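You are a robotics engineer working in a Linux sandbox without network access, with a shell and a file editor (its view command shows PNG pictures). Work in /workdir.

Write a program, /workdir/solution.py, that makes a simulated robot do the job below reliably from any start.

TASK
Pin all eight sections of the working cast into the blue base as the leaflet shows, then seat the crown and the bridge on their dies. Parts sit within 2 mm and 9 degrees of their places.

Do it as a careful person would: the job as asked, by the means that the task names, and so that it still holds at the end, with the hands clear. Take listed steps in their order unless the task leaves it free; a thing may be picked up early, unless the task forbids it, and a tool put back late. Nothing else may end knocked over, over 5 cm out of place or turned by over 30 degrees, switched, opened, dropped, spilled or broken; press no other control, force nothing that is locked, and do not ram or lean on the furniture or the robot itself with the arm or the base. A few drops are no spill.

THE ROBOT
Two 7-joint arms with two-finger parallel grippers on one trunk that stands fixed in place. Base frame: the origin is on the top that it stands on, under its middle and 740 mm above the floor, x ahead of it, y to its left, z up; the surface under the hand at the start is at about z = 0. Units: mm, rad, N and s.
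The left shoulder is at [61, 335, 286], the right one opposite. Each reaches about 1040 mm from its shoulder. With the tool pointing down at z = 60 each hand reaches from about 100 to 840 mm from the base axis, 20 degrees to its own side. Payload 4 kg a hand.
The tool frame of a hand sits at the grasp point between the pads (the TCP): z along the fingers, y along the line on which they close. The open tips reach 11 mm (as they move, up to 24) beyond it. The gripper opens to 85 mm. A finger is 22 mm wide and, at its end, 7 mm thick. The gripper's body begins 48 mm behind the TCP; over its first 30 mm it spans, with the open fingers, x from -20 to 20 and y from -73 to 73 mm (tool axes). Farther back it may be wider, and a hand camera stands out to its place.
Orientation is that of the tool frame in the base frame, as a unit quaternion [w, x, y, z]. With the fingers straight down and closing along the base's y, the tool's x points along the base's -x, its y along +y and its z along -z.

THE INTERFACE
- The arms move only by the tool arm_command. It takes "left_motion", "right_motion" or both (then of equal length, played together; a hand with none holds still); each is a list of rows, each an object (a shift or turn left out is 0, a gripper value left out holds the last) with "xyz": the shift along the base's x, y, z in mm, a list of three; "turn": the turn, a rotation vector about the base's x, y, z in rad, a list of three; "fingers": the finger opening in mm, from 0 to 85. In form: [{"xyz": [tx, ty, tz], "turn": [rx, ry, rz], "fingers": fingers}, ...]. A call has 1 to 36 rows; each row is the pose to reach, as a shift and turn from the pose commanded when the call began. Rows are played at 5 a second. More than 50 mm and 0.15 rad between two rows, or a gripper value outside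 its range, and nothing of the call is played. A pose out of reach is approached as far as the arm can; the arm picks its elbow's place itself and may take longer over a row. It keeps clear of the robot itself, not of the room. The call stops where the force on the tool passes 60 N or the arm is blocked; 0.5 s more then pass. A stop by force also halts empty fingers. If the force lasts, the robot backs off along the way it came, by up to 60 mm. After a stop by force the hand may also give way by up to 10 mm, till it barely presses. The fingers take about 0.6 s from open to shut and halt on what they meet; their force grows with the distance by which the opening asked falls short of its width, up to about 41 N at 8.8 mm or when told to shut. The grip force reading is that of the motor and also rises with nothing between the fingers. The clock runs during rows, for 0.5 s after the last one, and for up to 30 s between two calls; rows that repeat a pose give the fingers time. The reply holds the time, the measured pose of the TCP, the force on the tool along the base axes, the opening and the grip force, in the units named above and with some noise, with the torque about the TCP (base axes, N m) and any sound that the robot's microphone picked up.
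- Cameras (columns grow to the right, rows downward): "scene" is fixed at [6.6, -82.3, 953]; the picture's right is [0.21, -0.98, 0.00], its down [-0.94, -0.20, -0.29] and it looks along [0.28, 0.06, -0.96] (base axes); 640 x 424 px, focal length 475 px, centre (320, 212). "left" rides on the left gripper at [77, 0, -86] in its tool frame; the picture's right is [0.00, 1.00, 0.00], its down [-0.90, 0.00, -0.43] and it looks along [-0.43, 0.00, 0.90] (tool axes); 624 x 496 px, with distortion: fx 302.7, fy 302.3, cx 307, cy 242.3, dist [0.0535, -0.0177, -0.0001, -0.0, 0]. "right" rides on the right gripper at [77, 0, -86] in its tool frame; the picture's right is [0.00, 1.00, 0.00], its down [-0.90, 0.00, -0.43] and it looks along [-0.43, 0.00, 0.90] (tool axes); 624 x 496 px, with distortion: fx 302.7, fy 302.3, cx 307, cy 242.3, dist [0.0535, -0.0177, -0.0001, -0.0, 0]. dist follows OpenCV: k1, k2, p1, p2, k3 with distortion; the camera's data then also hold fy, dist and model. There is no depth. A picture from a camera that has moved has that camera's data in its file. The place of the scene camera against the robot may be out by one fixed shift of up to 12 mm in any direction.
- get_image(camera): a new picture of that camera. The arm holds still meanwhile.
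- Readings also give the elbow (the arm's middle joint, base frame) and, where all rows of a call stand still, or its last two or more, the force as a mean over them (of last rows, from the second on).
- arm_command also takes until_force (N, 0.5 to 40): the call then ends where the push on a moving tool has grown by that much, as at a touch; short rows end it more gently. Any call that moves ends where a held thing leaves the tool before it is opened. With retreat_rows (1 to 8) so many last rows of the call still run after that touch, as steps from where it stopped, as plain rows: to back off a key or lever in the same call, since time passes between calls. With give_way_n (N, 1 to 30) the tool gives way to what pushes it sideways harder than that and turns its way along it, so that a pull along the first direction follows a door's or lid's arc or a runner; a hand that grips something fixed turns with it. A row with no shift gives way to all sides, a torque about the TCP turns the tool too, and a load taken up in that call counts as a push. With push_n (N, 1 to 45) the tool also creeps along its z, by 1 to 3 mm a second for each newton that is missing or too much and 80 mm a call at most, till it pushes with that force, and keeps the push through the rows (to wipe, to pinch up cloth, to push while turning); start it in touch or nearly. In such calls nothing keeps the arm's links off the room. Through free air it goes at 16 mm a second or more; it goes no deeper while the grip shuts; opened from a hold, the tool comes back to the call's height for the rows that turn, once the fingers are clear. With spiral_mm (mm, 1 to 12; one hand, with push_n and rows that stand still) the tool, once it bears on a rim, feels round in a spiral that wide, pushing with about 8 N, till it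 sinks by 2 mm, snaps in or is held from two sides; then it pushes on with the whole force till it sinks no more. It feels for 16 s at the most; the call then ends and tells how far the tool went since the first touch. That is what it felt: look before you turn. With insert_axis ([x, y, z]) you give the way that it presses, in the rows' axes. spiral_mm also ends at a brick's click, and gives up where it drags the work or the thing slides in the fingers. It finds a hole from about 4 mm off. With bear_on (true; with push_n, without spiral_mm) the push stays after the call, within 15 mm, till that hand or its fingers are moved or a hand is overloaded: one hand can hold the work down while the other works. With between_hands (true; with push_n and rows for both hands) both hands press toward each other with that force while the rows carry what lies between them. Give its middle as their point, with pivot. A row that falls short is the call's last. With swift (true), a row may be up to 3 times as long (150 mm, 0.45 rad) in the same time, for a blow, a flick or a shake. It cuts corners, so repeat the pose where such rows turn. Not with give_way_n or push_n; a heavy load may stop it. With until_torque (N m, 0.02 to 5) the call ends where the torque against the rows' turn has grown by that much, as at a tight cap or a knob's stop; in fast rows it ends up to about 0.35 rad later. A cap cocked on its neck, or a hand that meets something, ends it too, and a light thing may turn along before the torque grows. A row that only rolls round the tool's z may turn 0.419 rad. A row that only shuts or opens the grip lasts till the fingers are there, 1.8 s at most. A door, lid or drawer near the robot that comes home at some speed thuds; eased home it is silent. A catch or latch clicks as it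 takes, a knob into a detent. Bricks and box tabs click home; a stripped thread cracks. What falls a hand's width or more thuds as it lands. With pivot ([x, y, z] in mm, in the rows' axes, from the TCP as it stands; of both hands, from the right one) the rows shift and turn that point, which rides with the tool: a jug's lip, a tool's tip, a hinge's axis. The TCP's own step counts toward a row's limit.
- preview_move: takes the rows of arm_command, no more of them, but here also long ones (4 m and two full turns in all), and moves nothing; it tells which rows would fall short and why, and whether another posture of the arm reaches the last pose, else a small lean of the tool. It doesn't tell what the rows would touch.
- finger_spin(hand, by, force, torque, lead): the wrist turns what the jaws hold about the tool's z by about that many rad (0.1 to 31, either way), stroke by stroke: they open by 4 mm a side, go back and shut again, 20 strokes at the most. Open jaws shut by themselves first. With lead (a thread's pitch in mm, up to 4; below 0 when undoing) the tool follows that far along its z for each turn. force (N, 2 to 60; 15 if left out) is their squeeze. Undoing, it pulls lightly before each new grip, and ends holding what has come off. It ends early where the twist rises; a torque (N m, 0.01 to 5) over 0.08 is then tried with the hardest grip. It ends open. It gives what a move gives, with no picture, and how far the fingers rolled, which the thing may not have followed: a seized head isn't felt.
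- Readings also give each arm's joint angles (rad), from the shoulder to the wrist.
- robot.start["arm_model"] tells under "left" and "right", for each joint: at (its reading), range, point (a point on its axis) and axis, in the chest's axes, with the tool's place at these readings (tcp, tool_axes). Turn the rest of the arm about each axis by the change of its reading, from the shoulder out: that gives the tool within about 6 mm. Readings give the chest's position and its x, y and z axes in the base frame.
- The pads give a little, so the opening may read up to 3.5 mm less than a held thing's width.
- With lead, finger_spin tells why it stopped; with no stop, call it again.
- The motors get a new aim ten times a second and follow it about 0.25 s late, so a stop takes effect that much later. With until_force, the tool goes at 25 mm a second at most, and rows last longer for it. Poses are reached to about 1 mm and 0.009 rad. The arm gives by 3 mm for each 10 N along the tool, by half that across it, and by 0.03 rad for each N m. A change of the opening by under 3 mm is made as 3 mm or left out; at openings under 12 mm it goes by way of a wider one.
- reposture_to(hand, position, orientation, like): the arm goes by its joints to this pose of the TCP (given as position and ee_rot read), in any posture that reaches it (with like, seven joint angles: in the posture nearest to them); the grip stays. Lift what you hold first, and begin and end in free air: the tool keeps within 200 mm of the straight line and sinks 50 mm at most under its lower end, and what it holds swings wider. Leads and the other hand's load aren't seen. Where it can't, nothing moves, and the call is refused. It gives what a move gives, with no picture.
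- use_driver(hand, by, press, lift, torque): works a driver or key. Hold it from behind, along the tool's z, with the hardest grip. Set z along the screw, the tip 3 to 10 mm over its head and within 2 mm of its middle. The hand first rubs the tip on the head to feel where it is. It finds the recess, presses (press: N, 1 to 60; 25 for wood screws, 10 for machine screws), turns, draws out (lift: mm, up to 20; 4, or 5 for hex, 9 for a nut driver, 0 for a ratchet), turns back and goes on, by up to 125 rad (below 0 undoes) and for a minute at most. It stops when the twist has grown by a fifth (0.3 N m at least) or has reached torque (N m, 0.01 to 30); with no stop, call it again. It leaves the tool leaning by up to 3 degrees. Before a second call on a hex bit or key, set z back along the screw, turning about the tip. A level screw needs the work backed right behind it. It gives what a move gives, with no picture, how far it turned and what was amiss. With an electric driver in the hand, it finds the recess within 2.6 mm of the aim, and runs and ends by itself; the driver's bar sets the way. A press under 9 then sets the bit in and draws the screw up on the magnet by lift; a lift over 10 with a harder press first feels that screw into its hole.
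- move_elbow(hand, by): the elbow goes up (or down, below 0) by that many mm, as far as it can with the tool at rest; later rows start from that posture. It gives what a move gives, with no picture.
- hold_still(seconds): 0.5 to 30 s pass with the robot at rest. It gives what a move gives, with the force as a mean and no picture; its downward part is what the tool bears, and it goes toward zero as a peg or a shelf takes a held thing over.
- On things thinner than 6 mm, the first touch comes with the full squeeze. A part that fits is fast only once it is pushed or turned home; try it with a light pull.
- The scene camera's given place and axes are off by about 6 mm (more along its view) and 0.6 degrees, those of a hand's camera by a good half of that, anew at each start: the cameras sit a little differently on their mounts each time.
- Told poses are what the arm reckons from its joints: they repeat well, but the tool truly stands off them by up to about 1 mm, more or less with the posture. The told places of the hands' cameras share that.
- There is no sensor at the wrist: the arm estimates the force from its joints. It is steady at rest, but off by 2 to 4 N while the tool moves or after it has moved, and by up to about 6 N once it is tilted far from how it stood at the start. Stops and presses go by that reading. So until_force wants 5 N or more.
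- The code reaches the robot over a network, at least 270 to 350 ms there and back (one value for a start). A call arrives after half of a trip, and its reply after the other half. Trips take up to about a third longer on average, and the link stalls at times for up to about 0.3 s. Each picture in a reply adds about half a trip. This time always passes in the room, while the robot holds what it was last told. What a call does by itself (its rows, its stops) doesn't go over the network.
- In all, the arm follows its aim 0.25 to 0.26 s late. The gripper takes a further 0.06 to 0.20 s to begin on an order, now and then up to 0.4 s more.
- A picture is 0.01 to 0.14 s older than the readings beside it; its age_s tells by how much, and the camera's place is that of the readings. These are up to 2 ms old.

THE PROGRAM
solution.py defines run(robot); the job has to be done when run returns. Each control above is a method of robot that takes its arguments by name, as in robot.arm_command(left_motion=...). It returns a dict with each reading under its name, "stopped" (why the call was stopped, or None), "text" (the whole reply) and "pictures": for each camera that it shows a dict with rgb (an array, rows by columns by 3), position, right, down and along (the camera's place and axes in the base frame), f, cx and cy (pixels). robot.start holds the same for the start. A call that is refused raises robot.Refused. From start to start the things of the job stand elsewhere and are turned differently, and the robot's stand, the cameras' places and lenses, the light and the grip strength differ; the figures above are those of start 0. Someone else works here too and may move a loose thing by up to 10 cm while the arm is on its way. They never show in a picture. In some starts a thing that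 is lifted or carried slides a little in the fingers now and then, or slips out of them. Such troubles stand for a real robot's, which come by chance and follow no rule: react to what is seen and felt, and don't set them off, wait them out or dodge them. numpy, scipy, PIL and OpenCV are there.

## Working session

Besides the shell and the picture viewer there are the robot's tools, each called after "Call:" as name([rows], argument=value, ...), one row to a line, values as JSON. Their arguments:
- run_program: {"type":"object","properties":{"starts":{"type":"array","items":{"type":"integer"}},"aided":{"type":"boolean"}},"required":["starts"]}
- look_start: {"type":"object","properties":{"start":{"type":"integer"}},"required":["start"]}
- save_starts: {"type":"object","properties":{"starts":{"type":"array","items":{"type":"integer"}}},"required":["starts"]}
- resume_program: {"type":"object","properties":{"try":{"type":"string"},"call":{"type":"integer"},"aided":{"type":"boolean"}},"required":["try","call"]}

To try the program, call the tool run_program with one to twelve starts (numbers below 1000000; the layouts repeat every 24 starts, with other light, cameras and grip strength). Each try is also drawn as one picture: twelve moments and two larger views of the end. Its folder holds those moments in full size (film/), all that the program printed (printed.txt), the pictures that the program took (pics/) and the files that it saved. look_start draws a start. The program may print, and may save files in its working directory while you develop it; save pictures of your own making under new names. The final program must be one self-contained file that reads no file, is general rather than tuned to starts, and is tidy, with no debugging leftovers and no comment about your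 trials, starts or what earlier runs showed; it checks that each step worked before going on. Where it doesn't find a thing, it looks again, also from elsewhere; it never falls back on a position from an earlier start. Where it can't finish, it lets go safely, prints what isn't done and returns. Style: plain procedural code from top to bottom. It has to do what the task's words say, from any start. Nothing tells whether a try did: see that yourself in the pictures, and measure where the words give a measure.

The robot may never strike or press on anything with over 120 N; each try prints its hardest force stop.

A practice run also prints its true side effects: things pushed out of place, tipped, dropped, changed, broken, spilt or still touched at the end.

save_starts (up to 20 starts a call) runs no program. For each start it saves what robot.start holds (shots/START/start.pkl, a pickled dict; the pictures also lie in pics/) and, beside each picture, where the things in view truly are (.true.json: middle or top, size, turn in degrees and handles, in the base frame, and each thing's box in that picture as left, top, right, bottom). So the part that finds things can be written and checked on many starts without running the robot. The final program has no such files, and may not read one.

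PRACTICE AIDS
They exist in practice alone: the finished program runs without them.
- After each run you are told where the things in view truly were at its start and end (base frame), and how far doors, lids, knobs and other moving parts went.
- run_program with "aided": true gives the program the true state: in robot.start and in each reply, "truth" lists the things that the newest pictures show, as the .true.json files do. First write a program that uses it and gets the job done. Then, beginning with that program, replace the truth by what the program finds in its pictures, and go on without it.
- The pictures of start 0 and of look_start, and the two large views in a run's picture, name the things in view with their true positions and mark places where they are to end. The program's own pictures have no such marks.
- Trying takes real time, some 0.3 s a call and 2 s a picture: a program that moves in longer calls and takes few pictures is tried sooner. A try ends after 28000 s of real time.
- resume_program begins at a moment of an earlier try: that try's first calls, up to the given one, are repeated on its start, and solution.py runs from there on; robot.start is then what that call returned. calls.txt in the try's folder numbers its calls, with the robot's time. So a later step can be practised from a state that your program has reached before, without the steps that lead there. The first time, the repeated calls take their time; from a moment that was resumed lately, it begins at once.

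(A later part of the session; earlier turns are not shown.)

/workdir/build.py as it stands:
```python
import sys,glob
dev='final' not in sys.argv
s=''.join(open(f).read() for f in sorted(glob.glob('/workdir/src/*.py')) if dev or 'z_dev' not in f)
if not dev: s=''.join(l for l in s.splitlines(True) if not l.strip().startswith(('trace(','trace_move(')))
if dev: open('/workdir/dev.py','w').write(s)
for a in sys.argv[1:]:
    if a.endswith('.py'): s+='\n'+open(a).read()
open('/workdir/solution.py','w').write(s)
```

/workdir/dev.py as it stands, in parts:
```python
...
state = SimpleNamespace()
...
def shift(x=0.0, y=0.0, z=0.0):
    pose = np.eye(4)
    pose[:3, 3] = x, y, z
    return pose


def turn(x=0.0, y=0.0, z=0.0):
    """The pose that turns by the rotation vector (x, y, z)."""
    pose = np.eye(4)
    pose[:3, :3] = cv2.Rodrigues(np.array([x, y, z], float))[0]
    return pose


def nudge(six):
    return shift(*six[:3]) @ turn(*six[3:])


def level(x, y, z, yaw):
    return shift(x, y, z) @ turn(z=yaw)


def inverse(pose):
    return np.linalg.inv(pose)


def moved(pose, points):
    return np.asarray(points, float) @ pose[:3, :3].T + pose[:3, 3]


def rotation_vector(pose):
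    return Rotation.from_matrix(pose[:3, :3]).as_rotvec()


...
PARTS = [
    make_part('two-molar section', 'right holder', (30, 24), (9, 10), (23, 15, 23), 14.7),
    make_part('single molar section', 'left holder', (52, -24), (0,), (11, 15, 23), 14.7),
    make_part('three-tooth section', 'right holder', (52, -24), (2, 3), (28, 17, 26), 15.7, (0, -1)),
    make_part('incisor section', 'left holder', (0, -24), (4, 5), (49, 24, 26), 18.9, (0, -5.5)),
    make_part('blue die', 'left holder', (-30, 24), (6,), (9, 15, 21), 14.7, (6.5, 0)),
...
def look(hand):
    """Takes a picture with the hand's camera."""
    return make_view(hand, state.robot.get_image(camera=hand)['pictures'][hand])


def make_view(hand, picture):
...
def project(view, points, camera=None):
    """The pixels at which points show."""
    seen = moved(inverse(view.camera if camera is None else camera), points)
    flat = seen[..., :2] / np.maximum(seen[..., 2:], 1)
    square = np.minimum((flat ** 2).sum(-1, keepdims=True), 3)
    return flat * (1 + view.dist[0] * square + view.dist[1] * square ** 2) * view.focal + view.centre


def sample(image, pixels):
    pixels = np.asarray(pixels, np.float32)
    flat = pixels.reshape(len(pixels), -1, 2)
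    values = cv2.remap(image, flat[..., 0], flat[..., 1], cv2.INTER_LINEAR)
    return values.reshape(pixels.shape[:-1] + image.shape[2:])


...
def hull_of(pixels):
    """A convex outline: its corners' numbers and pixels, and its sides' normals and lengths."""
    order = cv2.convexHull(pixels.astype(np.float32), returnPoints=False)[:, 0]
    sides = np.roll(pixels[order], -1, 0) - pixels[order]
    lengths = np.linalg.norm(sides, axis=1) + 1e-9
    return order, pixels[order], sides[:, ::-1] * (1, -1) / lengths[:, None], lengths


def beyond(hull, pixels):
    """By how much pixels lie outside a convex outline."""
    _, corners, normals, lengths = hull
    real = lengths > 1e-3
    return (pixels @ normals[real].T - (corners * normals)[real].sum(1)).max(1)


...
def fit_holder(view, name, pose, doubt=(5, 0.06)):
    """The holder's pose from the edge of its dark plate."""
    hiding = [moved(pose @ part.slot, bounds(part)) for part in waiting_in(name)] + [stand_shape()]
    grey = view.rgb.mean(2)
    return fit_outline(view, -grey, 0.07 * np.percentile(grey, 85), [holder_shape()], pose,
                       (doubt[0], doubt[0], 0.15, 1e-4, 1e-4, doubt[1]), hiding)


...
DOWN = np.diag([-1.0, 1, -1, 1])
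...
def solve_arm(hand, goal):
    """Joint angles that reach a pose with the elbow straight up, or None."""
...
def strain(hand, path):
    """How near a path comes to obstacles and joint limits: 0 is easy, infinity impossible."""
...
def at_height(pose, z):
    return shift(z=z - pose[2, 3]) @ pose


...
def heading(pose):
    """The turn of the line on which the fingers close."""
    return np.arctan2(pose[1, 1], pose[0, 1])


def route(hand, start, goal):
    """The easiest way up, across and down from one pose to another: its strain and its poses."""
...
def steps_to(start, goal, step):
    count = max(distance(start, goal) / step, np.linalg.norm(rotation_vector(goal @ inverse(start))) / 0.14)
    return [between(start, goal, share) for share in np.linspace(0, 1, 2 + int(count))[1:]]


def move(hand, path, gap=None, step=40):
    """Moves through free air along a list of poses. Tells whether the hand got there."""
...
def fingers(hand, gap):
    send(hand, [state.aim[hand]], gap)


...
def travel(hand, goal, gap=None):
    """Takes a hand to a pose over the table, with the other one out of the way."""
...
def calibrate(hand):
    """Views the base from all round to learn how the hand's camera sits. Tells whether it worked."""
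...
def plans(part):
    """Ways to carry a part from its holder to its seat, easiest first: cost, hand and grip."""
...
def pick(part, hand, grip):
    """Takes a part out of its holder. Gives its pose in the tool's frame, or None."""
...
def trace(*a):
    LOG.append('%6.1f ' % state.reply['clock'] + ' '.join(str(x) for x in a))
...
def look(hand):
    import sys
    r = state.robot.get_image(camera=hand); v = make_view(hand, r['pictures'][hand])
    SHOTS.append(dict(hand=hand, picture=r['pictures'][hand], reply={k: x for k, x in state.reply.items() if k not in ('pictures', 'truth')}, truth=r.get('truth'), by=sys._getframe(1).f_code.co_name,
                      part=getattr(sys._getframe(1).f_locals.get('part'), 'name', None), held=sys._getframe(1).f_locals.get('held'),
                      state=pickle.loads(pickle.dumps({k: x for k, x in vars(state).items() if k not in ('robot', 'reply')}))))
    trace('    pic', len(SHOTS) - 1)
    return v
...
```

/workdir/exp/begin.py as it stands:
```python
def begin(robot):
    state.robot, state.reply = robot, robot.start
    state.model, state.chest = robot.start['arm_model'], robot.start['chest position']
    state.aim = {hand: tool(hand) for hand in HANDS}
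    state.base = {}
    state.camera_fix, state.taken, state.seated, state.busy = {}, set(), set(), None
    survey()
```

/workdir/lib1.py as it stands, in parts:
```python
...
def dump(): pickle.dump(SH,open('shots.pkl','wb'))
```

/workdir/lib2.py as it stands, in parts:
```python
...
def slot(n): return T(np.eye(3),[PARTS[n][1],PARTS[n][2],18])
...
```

View /workdir/v/a.png

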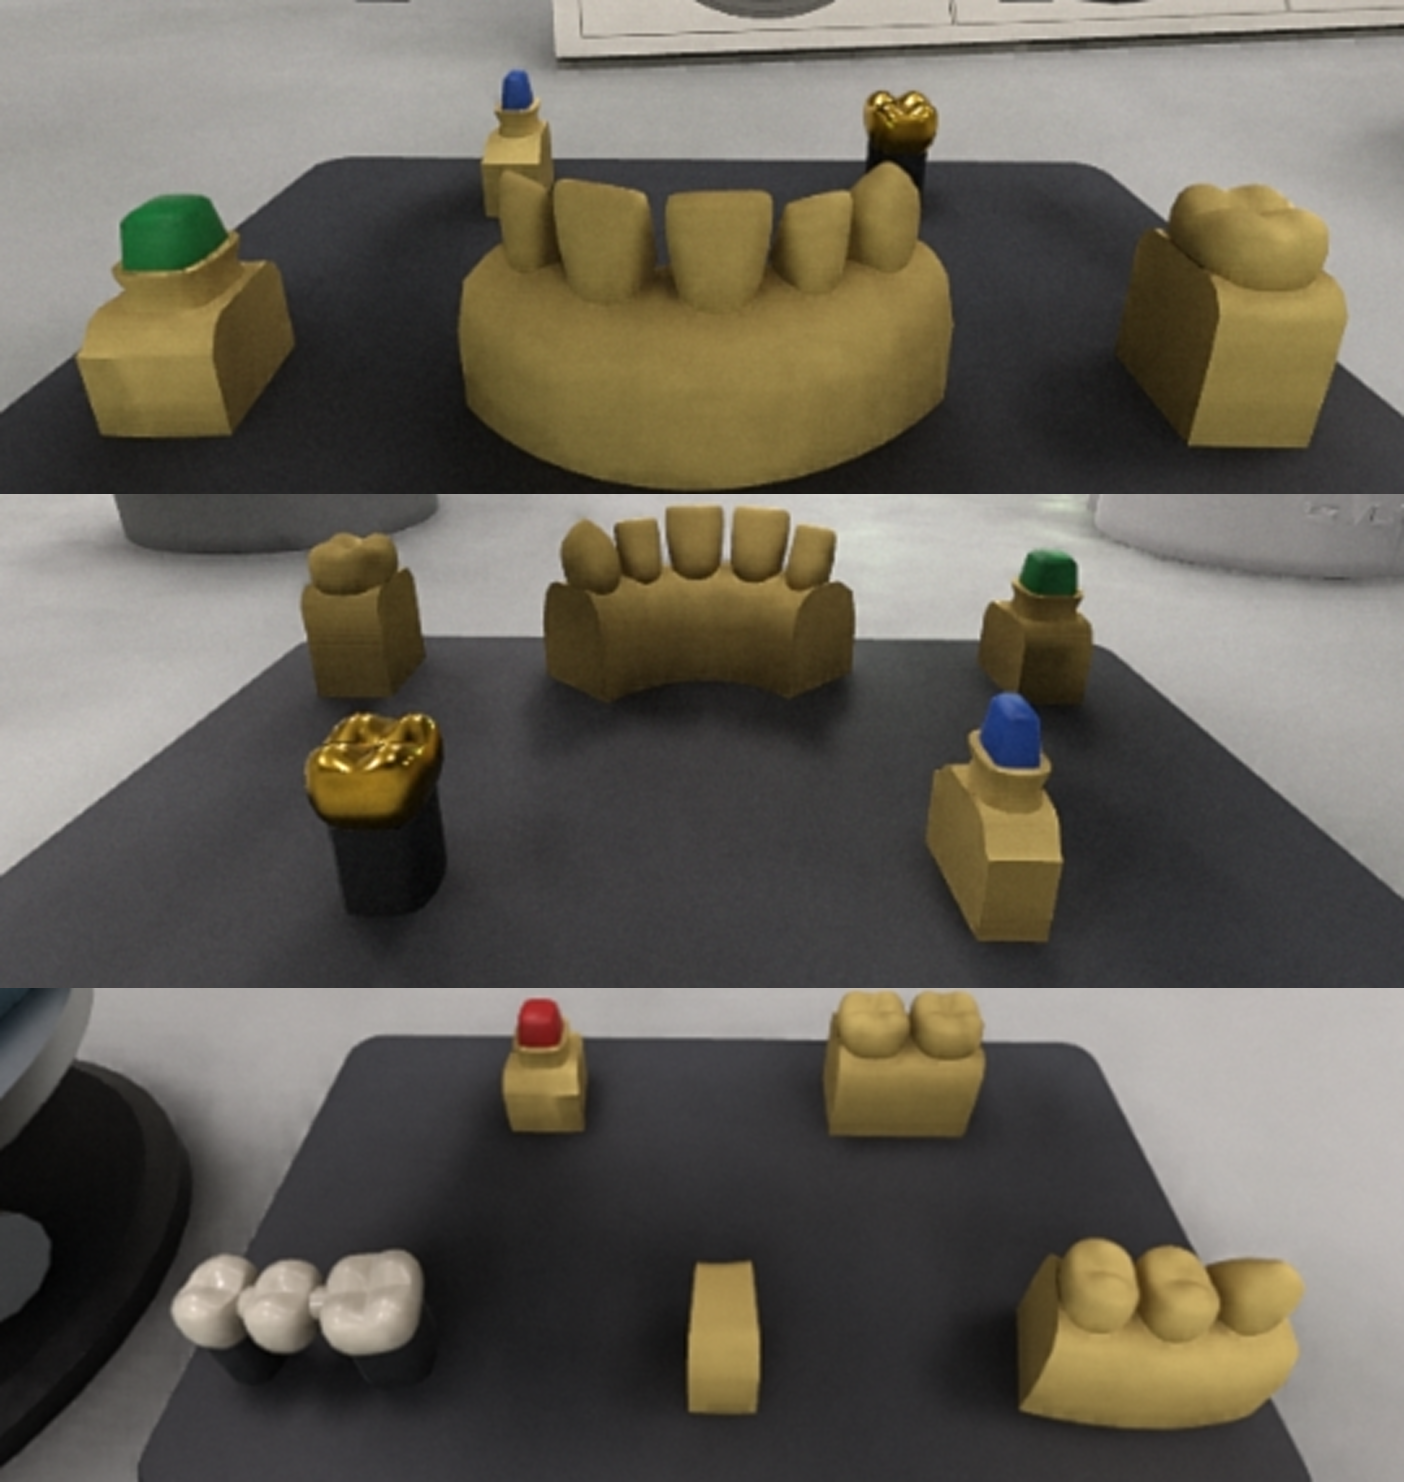

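```bash
cd /workdir && cat > model0.py <<'E'
from dev import *
from scipy.interpolate import CubicSpline
CEN=np.array([(4.7,-35.7),(13.0,-32.07),(19.27,-26.42),(24.14,-19.33),(27.47,-11.73),(29.95,-2.01),(31.04,9.69),(31.68,21.43)])
PAR=dict(
 c1=np.array([4.7,-35.7]),
 span=np.array([9.4,8.2,8.8,8.3,8.2,12.,11.5,12.]),
 tooth=np.array([(4.3,3.5,26,.9,.2,0),(3.4,3.2,25,.9,.2,0),(3.9,4,26,.15,.15,0),(3.7,4.6,23.5,.4,.6,0),(3.6,4.6,23.5,.4,.6,0),(5.4,5.6,23.5,.65,.65,0),(5.2,5.5,23,.65,.65,0),(5.2,5.5,23,.65,.65,0)],float),
 shape=np.array([.8,.8,.45,.8,.75,2.6]),   # neck x, neck y, belly height share, shoulder share, shoulder size, power
 full=np.array([7.5,9,6.6,12.8,3.5,15.2]), die=np.array([7.5,7,5.8,10.3,3,12.2]), gap=np.array([.45]),
 prep=np.array([.72,.72,12.,.88,.88,15.5,1.0,1.0,.5,.55,20.5,.35,.4,21.]), # neck, margin, shoulder, tip
 holder=np.array([71,42,6,1.2,1.0,18.]), slot=np.zeros((10,3)), capz=np.array([-5.5,15.5]))
RANGE={'two-molar section':(7,8),'single molar section':(-7,),'three-tooth section':(-5,-4,-3),'incisor section':(-2,-1,1,2,3),'blue die':(4,),'toothless section':(5,),'green die':(6,),'red die':(-6,),'bridge':(4,5,6),'crown':(-6,)}
def ring(a,b,z,power,y=0):
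    t=np.radians(np.arange(0,360,22.5)); c=np.c_[np.cos(t),np.sin(t)]
    c/=(np.abs(c)**power).sum(1,keepdims=True)**(1/power)
    return np.c_[c*(a,b)+(0,y),np.full(len(t),z)]
def build(P):
    cen=CEN.copy(); cen[0]=P['c1']
    pts=np.vstack([cen[::-1]*(-1,1),cen]); s=np.r_[0,np.cumsum(np.linalg.norm(np.diff(pts,axis=0),axis=1))]; s-=s[-1]/2
    arch=CubicSpline(s,pts,bc_type='natural')
    def at(u): d=arch(u,1); return level(*arch(u),0,np.arctan2(d[1],d[0]))
    S=s[8:]; border=np.r_[0,np.cumsum(P['span'])]
    out={}
    for k,part in enumerate(PARTS):
        T=RANGE[part.name]; B=[]
        if not part.cap:
            lo=min(np.sign(t)*border[abs(t)-j] for t in T for j in(0,1))+P['gap'][0]; hi=max(np.sign(t)*border[abs(t)-j] for t in T for j in(0,1))-P['gap'][0]
            q=P['die'] if 'die' in part.name else P['full']
            prof=np.array([(0,sg*w,z) for sg in(1,-1) for w,z in((q[0],0),q[0:2],q[2:4],q[4:6])])
            n={1:1,2:1,3:3,5:6}[len(T)]; u=np.linspace(lo,hi,2*n+1)
            B+=[np.vstack([moved(at(v),prof) for v in u[2*i:2*i+3]]) for i in range(n)]
        for t in T:
            a,b,top,ta,tb,lean=P['tooth'][abs(t)-1]; F=at(np.sign(t)*S[abs(t)-1]); nx,ny,bh,sh,ss,pw=P['shape']
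            if 'die' in part.name:
                p=P['prep']
                B.append(moved(F,np.vstack([ring(a*p[0],b*p[1],p[2],pw),ring(a*p[3],b*p[4],p[5],pw)])))
                B.append(moved(F,np.vstack([ring(a*p[3]-p[6],b*p[4]-p[7],p[5],pw),ring(a*p[8],b*p[9],p[10],pw),ring(a*p[11],b*p[12],p[13],pw)])))
            elif 'toothless' not in part.name:
                z0=P['capz'][1] if part.cap else 15; h=top-15
                B.append(moved(F,np.vstack([ring(a*nx,b*ny,z0,pw),ring(a,b,15+h*bh,pw),ring(a*(ta+(1-ta)*ss),b*(tb+(1-tb)*ss),15+h*sh,pw,lean*.6),ring(a*ta,b*tb,top,pw,lean)])))
        out[part.name]=[moved(inverse(part.seat),b) for b in B]
    hx,hy,r,ct,cb,H=P['holder']; arc=np.radians(np.arange(0,91,15)); R=[]
    for inset,z in(cb,0),(0,cb),(0,H-ct),(ct,H):
        c=(hx-r,hy-r)+(r-inset)*np.c_[np.cos(arc),np.sin(arc)]
        R+=[np.c_[c*sg,np.full(len(arc),z)] for sg in((1,1),(-1,1),(1,-1),(-1,-1))]
    out['holder']=[np.vstack(R)]
    return out
def scene(P,name):
    M=build(P); B=[('holder',M['holder'][0])]
    for k,part in enumerate(PARTS):
        if part.holder==name:
            F=shift(*part.slot[:2,3],P['holder'][5]+P['capz'][0]*part.cap)@level(*P['slot'][k,:2],0,P['slot'][k,2]/20)
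            B+=[(part.name,moved(F,b)) for b in M[part.name]]
    return B
def view_of(s):
    vars(state).update(s['state']); state.reply=s['reply']; return make_view(s['hand'],s['picture'])
def cedges(rgb,pixels,normals,reach):
    steps=np.arange(-reach-1.5,reach+1.51,.25)
    prof=sample(rgb,pixels[:,None]+normals[:,None]*steps[:,None])
    fall,steps=np.linalg.norm(prof[:,:-6]-prof[:,6:],axis=2),steps[3:-3]
    peak=(fall*np.exp(-.35*(steps/reach)**2)).argmax(1); h=fall[np.arange(len(peak)),peak]
    w=np.maximum(fall-.6*h[:,None],0)*(np.abs(steps-steps[peak,None])<=1.5)
    return (w*steps).sum(1)/(w.sum(1)+1e-9),h
E
cat > ba4.py <<'E'
from model0 import *
import copy,os,sys
S=[s for s in pickle.load(open('runs/016_start0/shots.pkl','rb')) if 'tag' in s]
V=[view_of(s) for s in S]; tags=[s['tag'] for s in S]
del V[26],tags[26],S[26]
if os.path.exists('ba4.pkl') and len(sys.argv)<2: P0,poses=pickle.load(open('ba4.pkl','rb')); P=copy.deepcopy(PAR); P.update(P0); first=False
else:
    P=copy.deepcopy(PAR); poses=[]; first=True
    for v,s in zip(V,S):
        vars(state).update(s['state']); poses.append(fit_holder(v,s['tag'],state.place[s['tag']])[0])
def pts(v,pose,B,step=1.5):
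    hulls=[hull_of(project(v,moved(pose,b))) for _,b in B]; off=np.r_[0,np.cumsum([len(b) for _,b in B])]; A=np.vstack([b for _,b in B]); out=[]
    for k,h in enumerate(hulls):
        order,_,outward,L=h; ends=np.cumsum(L); run=np.arange(.7,ends[-1],step*(3 if k==0 else 1)); side=np.searchsorted(ends,run); rest=(ends[side]-run)/L[side]
        i,j=order[side]+off[k],np.roll(order,-1)[side]+off[k]; px=project(v,moved(pose,A[i]*rest[:,None]+A[j]*(1-rest[:,None]))); n=outward[side]
        ok=sample(v.free,px)>.99
        for m,o in enumerate(hulls):
            if m==k: continue
            if m==0: ok&=np.abs(beyond(o,px))>2.5
            else: ok&=(beyond(o,px+.4*n)>0)&(beyond(o,px+2.5*n)>0)
        out.append(np.c_[i,j,rest,n,px,np.full(len(i),k)][ok])
    return np.vstack(out)
keys=list(P); flat=lambda P:np.concatenate([P[k].ravel() for k in keys])
def unflat(x):
    o={};i=0
    for k in keys: o[k]=x[i:i+PAR[k].size].reshape(PAR[k].shape); i+=PAR[k].size
    return o
sig={k:np.full(PAR[k].shape,.7) for k in keys}; sig['tooth'][:,3:5]=.2; sig['shape'][:5]=.1; sig['prep'][[0,1,3,4,8,9,11,12]]=.15; sig['slot'][:]=float(os.environ.get('SLOT',.02)); sig['holder'][5]=.01
sig=flat(sig); x0=flat(PAR)
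for it,reach in enumerate([4,4,3,3,2,2,1.5,1.5] if first else [2,2,1.5,1.5]):
    x=flat(P); A={t:np.vstack([b for _,b in scene(P,t)]) for t in set(tags)}; B={t:scene(P,t) for t in A}
    dA={t:np.stack([(np.vstack([b for _,b in scene(unflat(x+1e-3*e),t)])-A[t])/1e-3 for e in np.eye(len(x))],-1) for t in A}
    n=len(x); H=np.zeros((n+6*len(V),)*2); g=np.zeros(len(H)); H[:n,:n]=np.diag(1/sig**2); g[:n]=(x0-x)/sig**2; stat={}
    for k,(v,t) in enumerate(zip(V,tags)):
        Q=pts(v,poses[k],B[t]); i,j=Q[:,0].astype(int),Q[:,1].astype(int); r=Q[:,2:3]; nn=Q[:,3:5]; px=Q[:,5:7]
        off,h=cedges(v.rgb,px,nn,reach); w=np.clip(h/12-1,0,1)/(1+(off/(.25*reach))**2)/.6**2
        X=A[t][i]*r+A[t][j]*(1-r); G=np.stack([((project(v,moved(poses[k],X+1e-3*e))-px)*nn).sum(1)/1e-3 for e in np.eye(3)],1)
        J=np.c_[np.einsum('pa,pan->pn',G,dA[t][i]*r[...,None]+dA[t][j]*(1-r[...,None])),G,np.cross(X,G)]
        idx=np.r_[:n,n+6*k:n+6*k+6]; H[np.ix_(idx,idx)]+=J.T@(J*w[:,None]); g[idx]+=J.T@(w*off)
        for b,o in zip(Q[:,7].astype(int)[h>24],off[h>24]): stat.setdefault(B[t][b][0],[]).append(o)
    H+=np.eye(len(H))*1e-2; d=np.linalg.solve(H,g); P=unflat(x+d[:n]); poses=[p@nudge(d[n+6*k:n+6*k+6]) for k,p in enumerate(poses)]
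    print(it,{k[:5]:round(float(np.median(np.abs(o))),2) for k,o in stat.items()})
pickle.dump((P,poses),open('ba4.pkl','wb'))
for k in keys: print(k,P[k].round(2).tolist())
print(np.array([np.r_[p[:3,3],np.degrees(rotation_vector(p))] for p in poses])[::4])
t=[]
for k,a in (8,110),(1,100),(31,90):
    v=V[k]; im=cv2.resize(v.rgb.astype(np.uint8),None,fx=2.6,fy=2.6,interpolation=cv2.INTER_CUBIC)
    for q in pts(v,poses[k],scene(P,tags[k])): cv2.circle(im,tuple(((q[5:7]+.5)*2.6-.5).round().astype(int)),1,(255,0,255),-1)
    t.append(im[int(a*2.6):int(a*2.6)+494,104:1508][::-1,::-1])
cv2.imwrite('v/a.png',np.vstack(t)[:,:,::-1])
E
time python ba4.py new
```

```text
0 {'holde': 0.16, 'singl': 1.71, 'incis': 1.64, 'blue ': 1.22, 'green': 1.32, 'crown': 1.82, 'two-m': 0.9, 'three': 1.0, 'tooth': 0.89, 'red d': 0.77, 'bridg': 1.24}
1 {'holde': 0.15, 'singl': 0.89, 'incis': 0.77, 'blue ': 0.58, 'green': 0.68, 'crown': 1.58, 'two-m': 0.45, 'three': 0.33, 'tooth': 0.33, 'red d': 0.48, 'bridg': 0.79}
2 {'holde': 0.15, 'singl': 0.57, 'incis': 0.43, 'blue ': 0.4, 'green': 0.38, 'crown': 1.08, 'two-m': 0.35, 'three': 0.26, 'tooth': 0.28, 'red d': 0.34, 'bridg': 0.65}
3 {'holde': 0.14, 'singl': 0.42, 'incis': 0.34, 'blue ': 0.36, 'green': 0.31, 'crown': 1.06, 'two-m': 0.31, 'three': 0.24, 'tooth': 0.26, 'red d': 0.28, 'bridg': 0.57}
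4 {'holde': 0.13, 'singl': 0.35, 'incis': 0.3, 'blue ': 0.33, 'green': 0.26, 'crown': 0.84, 'two-m': 0.28, 'three': 0.23, 'tooth': 0.25, 'red d': 0.25, 'bridg': 0.49}
5 {'holde': 0.13, 'singl': 0.32, 'incis': 0.3, 'blue ': 0.31, 'green': 0.24, 'crown': 0.79, 'two-m': 0.27, 'three': 0.23, 'tooth': 0.26, 'red d': 0.24, 'bridg': 0.46}
6 {'holde': 0.13, 'singl': 0.3, 'incis': 0.29, 'blue ': 0.29, 'green': 0.24, 'crown': 0.62, 'two-m': 0.26, 'three': 0.23, 'tooth': 0.26, 'red d': 0.24, 'bridg': 0.41}
7 {'holde': 0.12, 'singl': 0.29, 'incis': 0.3, 'blue ': 0.28, 'green': 0.24, 'crown': 0.58, 'two-m': 0.27, 'three': 0.25, 'tooth': 0.27, 'red d': 0.24, 'bridg': 0.39}
c1 [5.07, -35.85]
span [9.44, 8.24, 9.37, 8.11, 8.2, 11.76, 11.72, 11.76]
tooth [[4.7, 1.98, 25.94, 0.92, 0.43, -0.95], [3.35, 2.69, 24.23, 0.99, 0.35, -1.11], [4.41, 3.59, 25.57, 0.18, 0.04, -1.02], [3.7, 4.85, 22.86, 0.64, 0.72, 0.3], [3.7, 4.74, 22.67, 0.77, 0.77, 0.4], [5.45, 5.76, 21.55, 0.84, 0.86, 0.3], [5.55, 5.93, 21.97, 0.81, 0.77, 0.45], [5.49, 5.98, 22.01, 0.81, 0.71, 0.6]]
shape [0.81, 0.85, 0.5, 0.84, 0.64, 3.66]
full [7.34, 9.39, 6.13, 14.12, 4.34, 15.9]
die [7.34, 9.11, 5.21, 11.18, 4.16, 12.02]
gap [0.34]
prep [0.63, 0.76, 12.08, 0.83, 0.82, 15.85, 0.93, 0.68, 0.53, 0.56, 20.29, 0.44, 0.48, 20.8]
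holder [70.92, 41.95, 6.22, 0.69, 2.68, 18.0]
slot [[-0.0, -0.13, 0.01], [-0.04, -0.2, 0.01], [-0.02, -0.08, -0.07], [-0.02, -0.15, 0.48], [-0.07, -0.16, 0.03], [-0.02, -0.09, 0.01], [0.06, -0.11, -0.03], [0.01, -0.1, 0.01], [0.05, 0.04, 0.03], [-0.02, -0.04, 0.0]]
capz [-5.05, 15.18]
[[ 213.05  129.47    0.65    0.07   -0.25  -96.46]
 [ 212.54  130.14    0.92    0.19    0.02  -96.36]
 [ 212.07  129.74    0.96   -0.06    0.17  -96.4 ]
 [ 213.31  129.86    1.01    0.18   -0.33  -96.47]
 [ 212.7   129.99    0.99    0.47   -0.18  -96.36]
 [ 212.82  129.55    0.79   -0.02   -0.04  -96.48]
 [ 212.91  129.62    1.13    0.52   -0.09  -96.56]
 [ 278.89 -244.91    0.57    0.32   -0.47  -80.22]
 [ 278.37 -244.61    0.66    0.28   -0.01  -80.21]
 [ 278.37 -244.89    0.82    0.24   -0.21  -80.26]]
real	0m26.007s
user	0m33.485s
sys	0m0.611s
```

View /workdir/v/a.png

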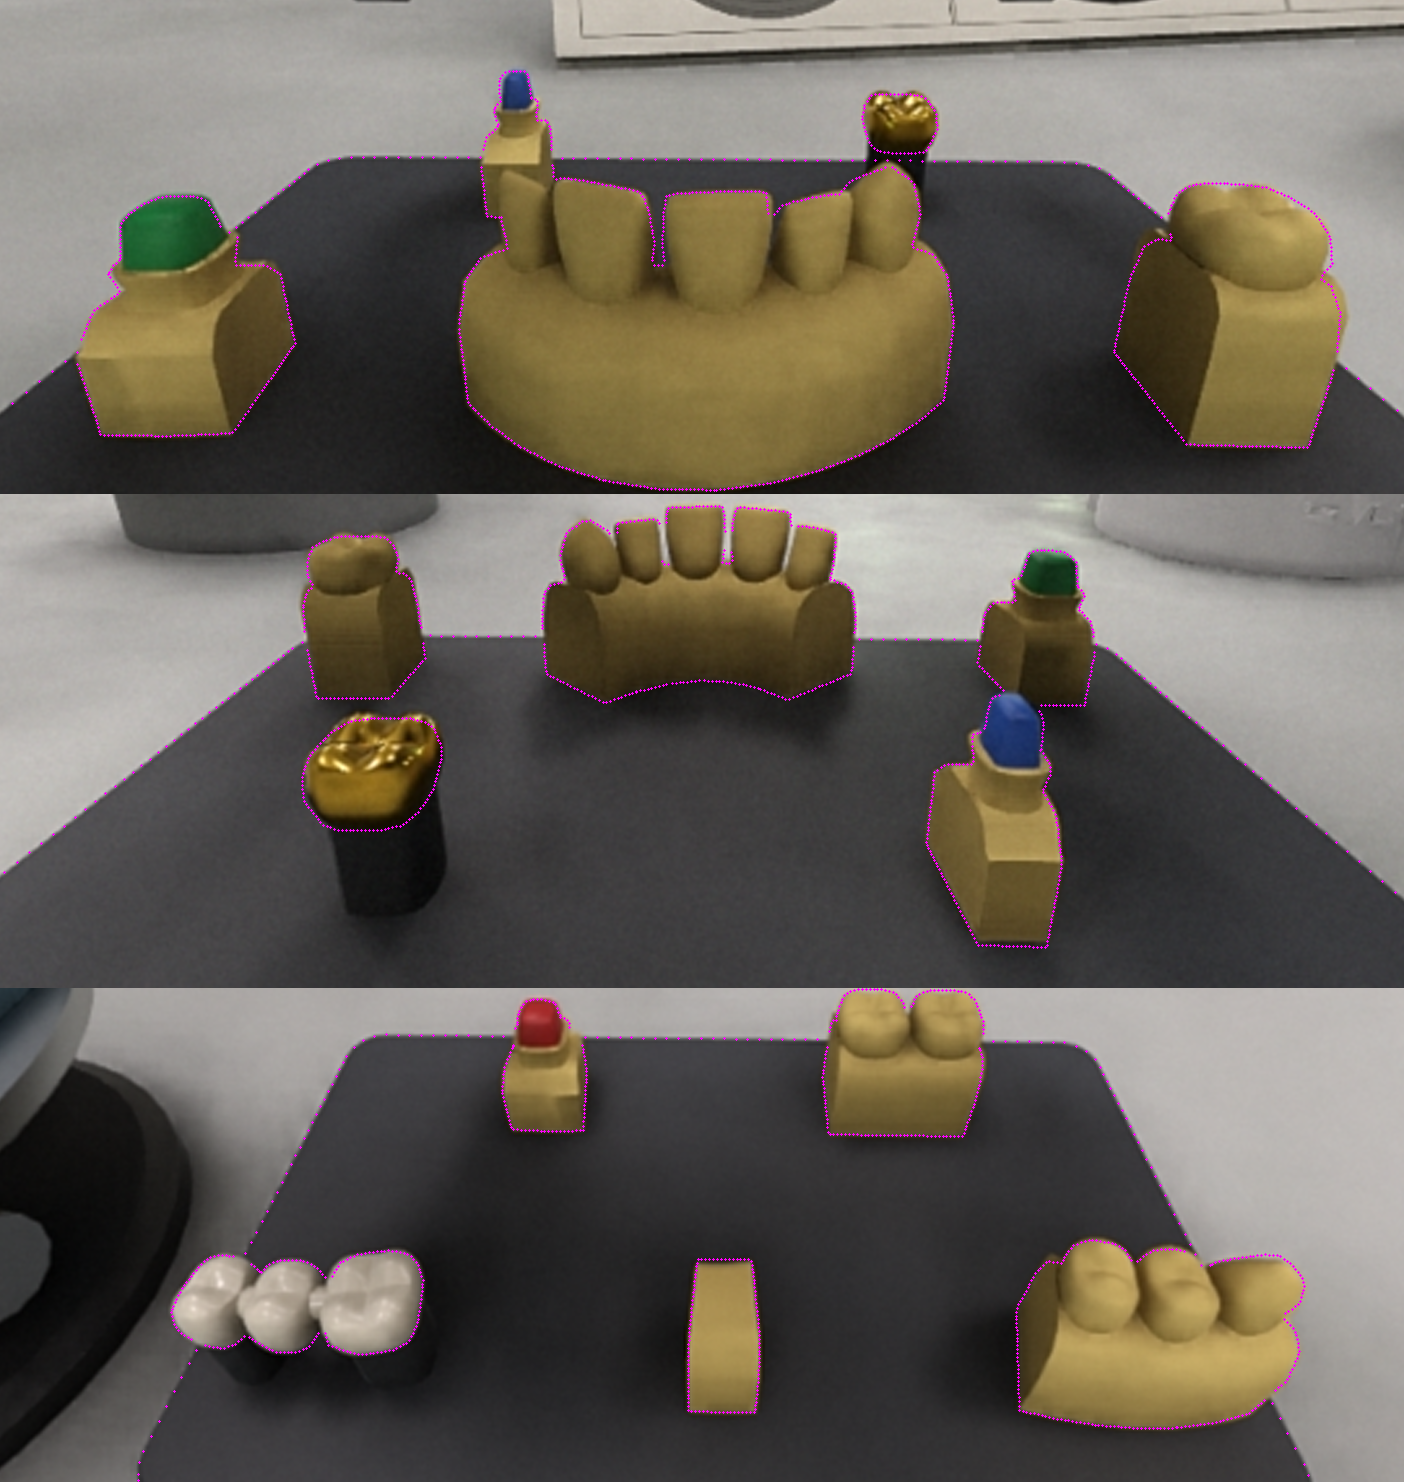

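```bash
cd /workdir && python - <<'E'
def sub(f,a,b):
    s=open(f).read(); assert a in s,(f,a); open(f,'w').write(s.replace(a,b))
sub('model0.py',"holder=np.array([71,","asym=np.zeros(8), crown=np.array([5.4,5.6,23,.7,.7,0]), holder=np.array([71,")
sub('model0.py',"prof=np.array([(0,sg*w,z) for sg in(1,-1) for w,z in((q[0],0),q[0:2],q[2:4],q[4:6])])","a_=P['asym'][4:] if 'die' in part.name else P['asym'][:4]\n            prof=np.array([(0,sg*w+o,z) for sg in(1,-1) for (w,z),o in zip(((q[0],0),q[0:2],q[2:4],q[4:6]),a_)])")
sub('model0.py',"a,b,top,ta,tb,lean=P['tooth'][abs(t)-1];","a,b,top,ta,tb,lean=P['crown'] if part.name=='crown' else P['tooth'][abs(t)-1];")
sub('ba4.py',"sig['shape'][:5]","sig['crown'][3:5]=.2; sig['shape'][:5]")
E
SLOT=.7 python ba4.py >/dev/null; SLOT=.7 python ba4.py | tail -25
cat > exp/drop.py <<'E'
KEY={'two-molar section':'two-molar','single molar section':'single molar','three-tooth section':'three-tooth','incisor section':'incisor','blue die':'blue-tipped','toothless section':'toothless','green die':'green-tipped','red die':'red-tipped','bridge':'bridge','crown':'crown'}
def view_pose(target, yaw, tilt, z):
    R = turn(z=yaw) @ DOWN @ turn(y=tilt)
    pose = shift(0, 0, z) @ R
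    cam = moved(pose, (77, 0, -86)); axis = R[:3, :3] @ (-0.33, 0, 0.94)
    hit = cam + axis * (target[2] - cam[2]) / axis[2]
    return shift(target[0] - hit[0], target[1] - hit[1], 0) @ pose
def _run(robot):
    begin(robot)
    rng = np.random.default_rng(int(abs(robot.start['left_position'][0]) * 10))
    hand = state.busy = 'left'
    calibrate(hand)
    for k in rng.permutation(10):
        part = PARTS[k]
        for cost, h, grip in [p for p in plans(part) if p[1] == hand][:2]:
            held = pick(part, hand, grip)
            if held is None: continue
            a, b = state.aim[hand], state.place['base'] @ part.seat @ grip
            path = route(hand, a, b)[1][:-1]
            path = [at_height(p, 134) for p in path]
            fine = [p for x, y in zip(path, path[1:]) for p in steps_to(x, y, 10)]
            move(hand, fine[:1 + rng.integers(len(fine))])
            fingers(hand, 40)
            here = state.aim[hand]
            c = here[:3, 3] * (1, 1, 0)
            for z in 230,:
                travel(hand, view_pose(c, heading(here) - np.pi / 2, 0.1, z), gap=85); look(hand); SHOTS[-1]['tag'] = 'far', part.name
            t = next((t for t in SHOTS[-1]['truth'] if KEY[part.name] in t['name']), None)
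            trace('FELL', part.name, c.round(), t)
            if t:
                poses = [view_pose(t['centre'], y, -0.15, max(t['centre'][2] + 55, 108)) for y in np.radians(np.arange(0, 360, 20))]
                poses = sorted((p for p in poses if strain(hand, [p]) < 0.6), key=lambda p: solve_arm(hand, p)[6])
                for n in np.linspace(0, len(poses) - 1, 3).round().astype(int) if poses else []:
                    if travel(hand, poses[n], gap=85): look(hand); SHOTS[-1]['tag'] = 'near', part.name
            break
E
python build.py exp/begin.py exp/drop.py
```

```text
2 {'holde': 0.09, 'singl': 0.26, 'incis': 0.18, 'blue ': 0.18, 'green': 0.16, 'crown': 0.61, 'two-m': 0.19, 'three': 0.16, 'tooth': 0.17, 'red d': 0.16, 'bridg': 0.26}
3 {'holde': 0.08, 'singl': 0.26, 'incis': 0.18, 'blue ': 0.18, 'green': 0.16, 'crown': 0.59, 'two-m': 0.18, 'three': 0.16, 'tooth': 0.17, 'red d': 0.16, 'bridg': 0.26}
c1 [5.05, -35.71]
span [9.52, 8.32, 8.99, 8.23, 8.26, 11.73, 11.76, 11.74]
tooth [[4.59, 1.99, 25.88, 0.96, 0.43, -1.18], [3.61, 2.44, 24.18, 0.96, 0.36, -1.1], [4.15, 3.69, 25.18, 0.34, -0.29, -1.14], [3.73, 4.78, 22.76, 0.61, 0.77, 0.25], [3.68, 4.73, 22.71, 0.74, 0.77, 0.22], [5.51, 5.88, 22.0, 0.85, 0.79, 0.02], [5.5, 5.95, 22.05, 0.81, 0.75, 0.28], [5.41, 6.04, 22.07, 0.83, 0.71, 0.32]]
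shape [0.81, 0.88, 0.49, 0.81, 0.72, 3.69]
full [7.29, 9.35, 6.13, 14.09, 4.09, 16.39]
die [7.29, 9.12, 5.8, 10.3, 4.35, 11.99]
gap [0.37]
prep [0.63, 0.68, 12.13, 0.82, 0.84, 15.85, 0.81, 0.93, 0.53, 0.56, 20.28, 0.44, 0.49, 20.77]
asym [-0.15, -0.07, -0.01, 0.3, -0.35, -0.28, -0.0, 0.16]
crown [5.39, 5.62, 21.89, 0.81, 0.82, 0.2]
holder [70.85, 41.91, 6.12, 0.65, 2.58, 18.0]
slot [[0.0, -0.26, 0.07], [-0.11, -0.17, 0.01], [-0.06, -0.16, -0.26], [0.06, -0.22, 0.83], [-0.02, -0.07, 0.28], [-0.01, -0.2, 0.11], [0.09, 0.0, -0.15], [0.07, -0.06, 0.11], [0.11, -0.0, 0.23], [-0.07, -0.06, -0.26]]
capz [-5.03, 15.14]
[[ 213.11  129.44    0.68    0.07   -0.23  -96.45]
 [ 212.67  130.15    0.97    0.2     0.03  -96.48]
 [ 212.04  129.69    0.99   -0.1     0.23  -96.4 ]
 [ 213.36  129.86    1.01    0.17   -0.31  -96.48]
 [ 212.64  130.07    1.21    0.31    0.11  -96.44]
 [ 212.83  129.49    0.84   -0.03    0.01  -96.49]
 [ 212.91  129.6     1.24    0.43    0.1   -96.59]
 [ 278.92 -244.88    0.62    0.13   -0.27  -80.16]
 [ 278.39 -244.55    0.75    0.15   -0.01  -80.19]
 [ 278.38 -244.87    0.97    0.04   -0.08  -80.23]]
```

Call:
run_program(starts=[0,32,20,39], aided=true)

```text
start 0: the program ran to its end; ended at 621 s after 326 calls; force stops 0; side effects: dies side broken; picture: runs/018_start0/film.png
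truly, at the start (base frame, mm): green-tipped die middle [195.0, 184.0, 23.0], turned -97.0 degrees; incisor section middle [186.0, 132.0, 26.0], turned -97.0 degrees; single molar section middle [183.0, 80.0, 24.0], turned -97.0 degrees; blue-tipped die middle [240.0, 156.0, 23.0], turned -97.0 degrees; zirconia bridge middle [246.0, -199.0, 32.0], turned -80.0 degrees; toothless section middle [254.0, -249.0, 20.0], turned -80.0 degrees; three-tooth section middle [263.0, -300.0, 26.0], turned -80.0 degrees; red-tipped die middle [296.0, -211.0, 23.0], turned -80.0 degrees; two-molar section middle [306.0, -270.0, 24.0], turned -80.0 degrees; leaflet middle [489.0, -43.0, 133.0], turned -87.0 degrees; die holder middle [278.0, -245.0, 17.0], turned -80.0 degrees; die holder middle [213.0, 129.0, 17.0], turned -97.0 degrees; die hardener bottle middle [562.0, -440.0, 55.0], turned -96.0 degrees
truly, at the end (base frame, mm): single molar section middle [215.0, 35.0, 8.0], turned 98.0 degrees; blue-tipped die middle [105.0, -201.0, 4.0], turned -88.0 degrees; zirconia bridge middle [250.0, -164.0, 4.0], turned -177.0 degrees; toothless section middle [186.0, -249.0, 7.0], turned -71.0 degrees; red-tipped die middle [245.0, -134.0, 70.0], turned 145.0 degrees; two-molar section middle [258.0, -255.0, 26.0], turned 180.0 degrees; die holder middle [279.0, -245.0, 17.0], turned -81.0 degrees; die holder middle [213.0, 129.0, 17.0], turned -97.0 degrees; leaflet middle [489.0, -43.0, 133.0], turned -87.0 degrees; dowel pins box middle [542.0, -570.0, 25.0], turned -87.0 degrees

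start 32: the program ran to its end; ended at 324 s after 176 calls; force stops 0; side effects: none; picture: runs/018_start32/film.png
truly, at the start (base frame, mm): green-tipped die middle [164.0, -23.0, 23.0], turned -73.0 degrees; incisor section middle [176.0, -73.0, 26.0], turned -73.0 degrees; single molar section middle [194.0, -122.0, 24.0], turned -73.0 degrees; blue-tipped die middle [216.0, -30.0, 23.0], turned -73.0 degrees; metal crown middle [234.0, -87.0, 32.0], turned -73.0 degrees; zirconia bridge middle [262.0, -308.0, 32.0], turned -114.0 degrees; toothless section middle [241.0, -355.0, 20.0], turned -114.0 degrees; three-tooth section middle [219.0, -402.0, 26.0], turned -114.0 degrees; red-tipped die middle [297.0, -347.0, 23.0], turned -114.0 degrees; two-molar section middle [272.0, -401.0, 24.0], turned -114.0 degrees; die hardener bottle middle [562.0, -540.0, 55.0], turned -96.0 degrees; dowel pins box middle [542.0, -670.0, 25.0], turned -87.0 degrees; leaflet middle [466.0, -237.0, 133.0], turned -87.0 degrees; die holder middle [263.0, -364.0, 17.0], turned -114.0 degrees; die holder middle [202.0, -65.0, 17.0], turned -73.0 degrees
truly, at the end (base frame, mm): green-tipped die middle [219.0, -146.0, 5.0], turned -44.0 degrees; incisor section middle [92.0, -75.0, 10.0], turned -160.0 degrees; single molar section middle [193.0, -123.0, 24.0], turned -73.0 degrees; blue-tipped die middle [249.0, -208.0, 69.0], turned -44.0 degrees; zirconia bridge middle [261.0, -308.0, 32.0], turned -114.0 degrees; toothless section middle [241.0, -354.0, 20.0], turned -114.0 degrees; three-tooth section middle [219.0, -402.0, 26.0], turned -114.0 degrees; red-tipped die middle [297.0, -347.0, 23.0], turned -114.0 degrees; two-molar section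 middle [302.0, -268.0, 8.0], turned -72.0 degrees; die holder middle [202.0, -66.0, 17.0], turned -73.0 degrees; die holder middle [263.0, -364.0, 17.0], turned -114.0 degrees; leaflet middle [466.0, -237.0, 133.0], turned -87.0 degrees; dowel pins box middle [542.0, -670.0, 25.0], turned -87.0 degrees

start 20: the program ran to its end; ended at 509 s after 262 calls; force stops 0; side effects: none; picture: runs/018_start20/film.png
truly, at the start (base frame, mm): green-tipped die middle [239.0, 416.0, 23.0], turned -73.0 degrees; incisor section middle [252.0, 366.0, 26.0], turned -73.0 degrees; single molar section middle [269.0, 317.0, 24.0], turned -73.0 degrees; blue-tipped die middle [292.0, 409.0, 23.0], turned -73.0 degrees; metal crown middle [309.0, 352.0, 32.0], turned -73.0 degrees; zirconia bridge middle [148.0, 65.0, 32.0], turned -94.0 degrees; toothless section middle [144.0, 15.0, 20.0], turned -94.0 degrees; three-tooth section middle [140.0, -38.0, 26.0], turned -94.0 degrees; red-tipped die middle [194.0, 41.0, 23.0], turned -94.0 degrees; two-molar section middle [190.0, -19.0, 24.0], turned -94.0 degrees; leaflet middle [484.0, 153.0, 133.0], turned -85.0 degrees; die holder middle [277.0, 373.0, 17.0], turned -73.0 degrees; die hardener bottle middle [562.0, -140.0, 55.0], turned -96.0 degrees; die holder middle [168.0, 13.0, 17.0], turned -94.0 degrees
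truly, at the end (base frame, mm): green-tipped die middle [241.0, 416.0, 23.0], turned -76.0 degrees; incisor section middle [251.0, 365.0, 26.0], turned -76.0 degrees; single molar section middle [266.0, 315.0, 24.0], turned -76.0 degrees; blue-tipped die middle [285.0, 394.0, 22.0], turned 42.0 degrees; metal crown middle [283.0, 305.0, 22.0], turned -102.0 degrees; zirconia bridge middle [289.0, 118.0, 4.0], turned 119.0 degrees; toothless section middle [179.0, 51.0, 25.0], turned -164.0 degrees; three-tooth section middle [238.0, 108.0, 12.0], turned 42.0 degrees; red-tipped die middle [195.0, 41.0, 23.0], turned -93.0 degrees; two-molar section middle [204.0, 15.0, 35.0], turned -72.0 degrees; die holder middle [277.0, 371.0, 17.0], turned -76.0 degrees; leaflet middle [484.0, 153.0, 133.0], turned -85.0 degrees; die holder middle [168.0, 13.0, 17.0], turned -94.0 degrees

start 39: the program ran to its end; ended at 501 s after 262 calls; force stops 0; side effects: none; picture: runs/018_start39/film.png
truly, at the start (base frame, mm): green-tipped die middle [131.0, -39.0, 23.0], turned -100.0 degrees; incisor section middle [119.0, -90.0, 26.0], turned -100.0 degrees; single molar section middle [113.0, -142.0, 24.0], turned -100.0 degrees; blue-tipped die middle [174.0, -69.0, 23.0], turned -100.0 degrees; metal crown middle [164.0, -129.0, 32.0], turned -100.0 degrees; zirconia bridge middle [289.0, -341.0, 32.0], turned -96.0 degrees; toothless section middle [284.0, -392.0, 20.0], turned -96.0 degrees; three-tooth section middle [279.0, -444.0, 26.0], turned -96.0 degrees; red-tipped die middle [335.0, -367.0, 23.0], turned -96.0 degrees; two-molar section middle [329.0, -427.0, 24.0], turned -96.0 degrees; die hardener bottle middle [562.0, -540.0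, 55.0], turned -96.0 degrees; dowel pins box middle [542.0, -670.0, 25.0], turned -87.0 degrees; leaflet middle [490.0, -189.0, 133.0], turned -93.0 degrees; die holder middle [308.0, -395.0, 17.0], turned -96.0 degrees
truly, at the end (base frame, mm): green-tipped die middle [131.0, -40.0, 23.0], turned -101.0 degrees; incisor section middle [137.0, -202.0, 11.0], turned 12.0 degrees; single molar section middle [112.0, -142.0, 24.0], turned -100.0 degrees; blue-tipped die middle [190.0, -173.0, 4.0], turned -180.0 degrees; zirconia bridge middle [207.0, -257.0, 4.0], turned 108.0 degrees; toothless section middle [225.0, -261.0, 4.0], turned -177.0 degrees; three-tooth section middle [144.0, -250.0, 8.0], turned 166.0 degrees; red-tipped die middle [259.0, -212.0, 69.0], turned -176.0 degrees; two-molar section middle [334.0, -238.0, 7.0], turned 114.0 degrees; die holder middle [308.0, -395.0, 17.0], turned -96.0 degrees; leaflet middle [490.0, -189.0, 133.0], turned -93.0 degrees; die holder middle [145.0, -95.0, 17.0], turned -100.0 degrees; die hardener bottle middle [562.0, -540.0, 55.0], turned -96.0 degrees; dowel pins box middle [542.0, -670.0, 25.0], turned -87.0 degrees
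```

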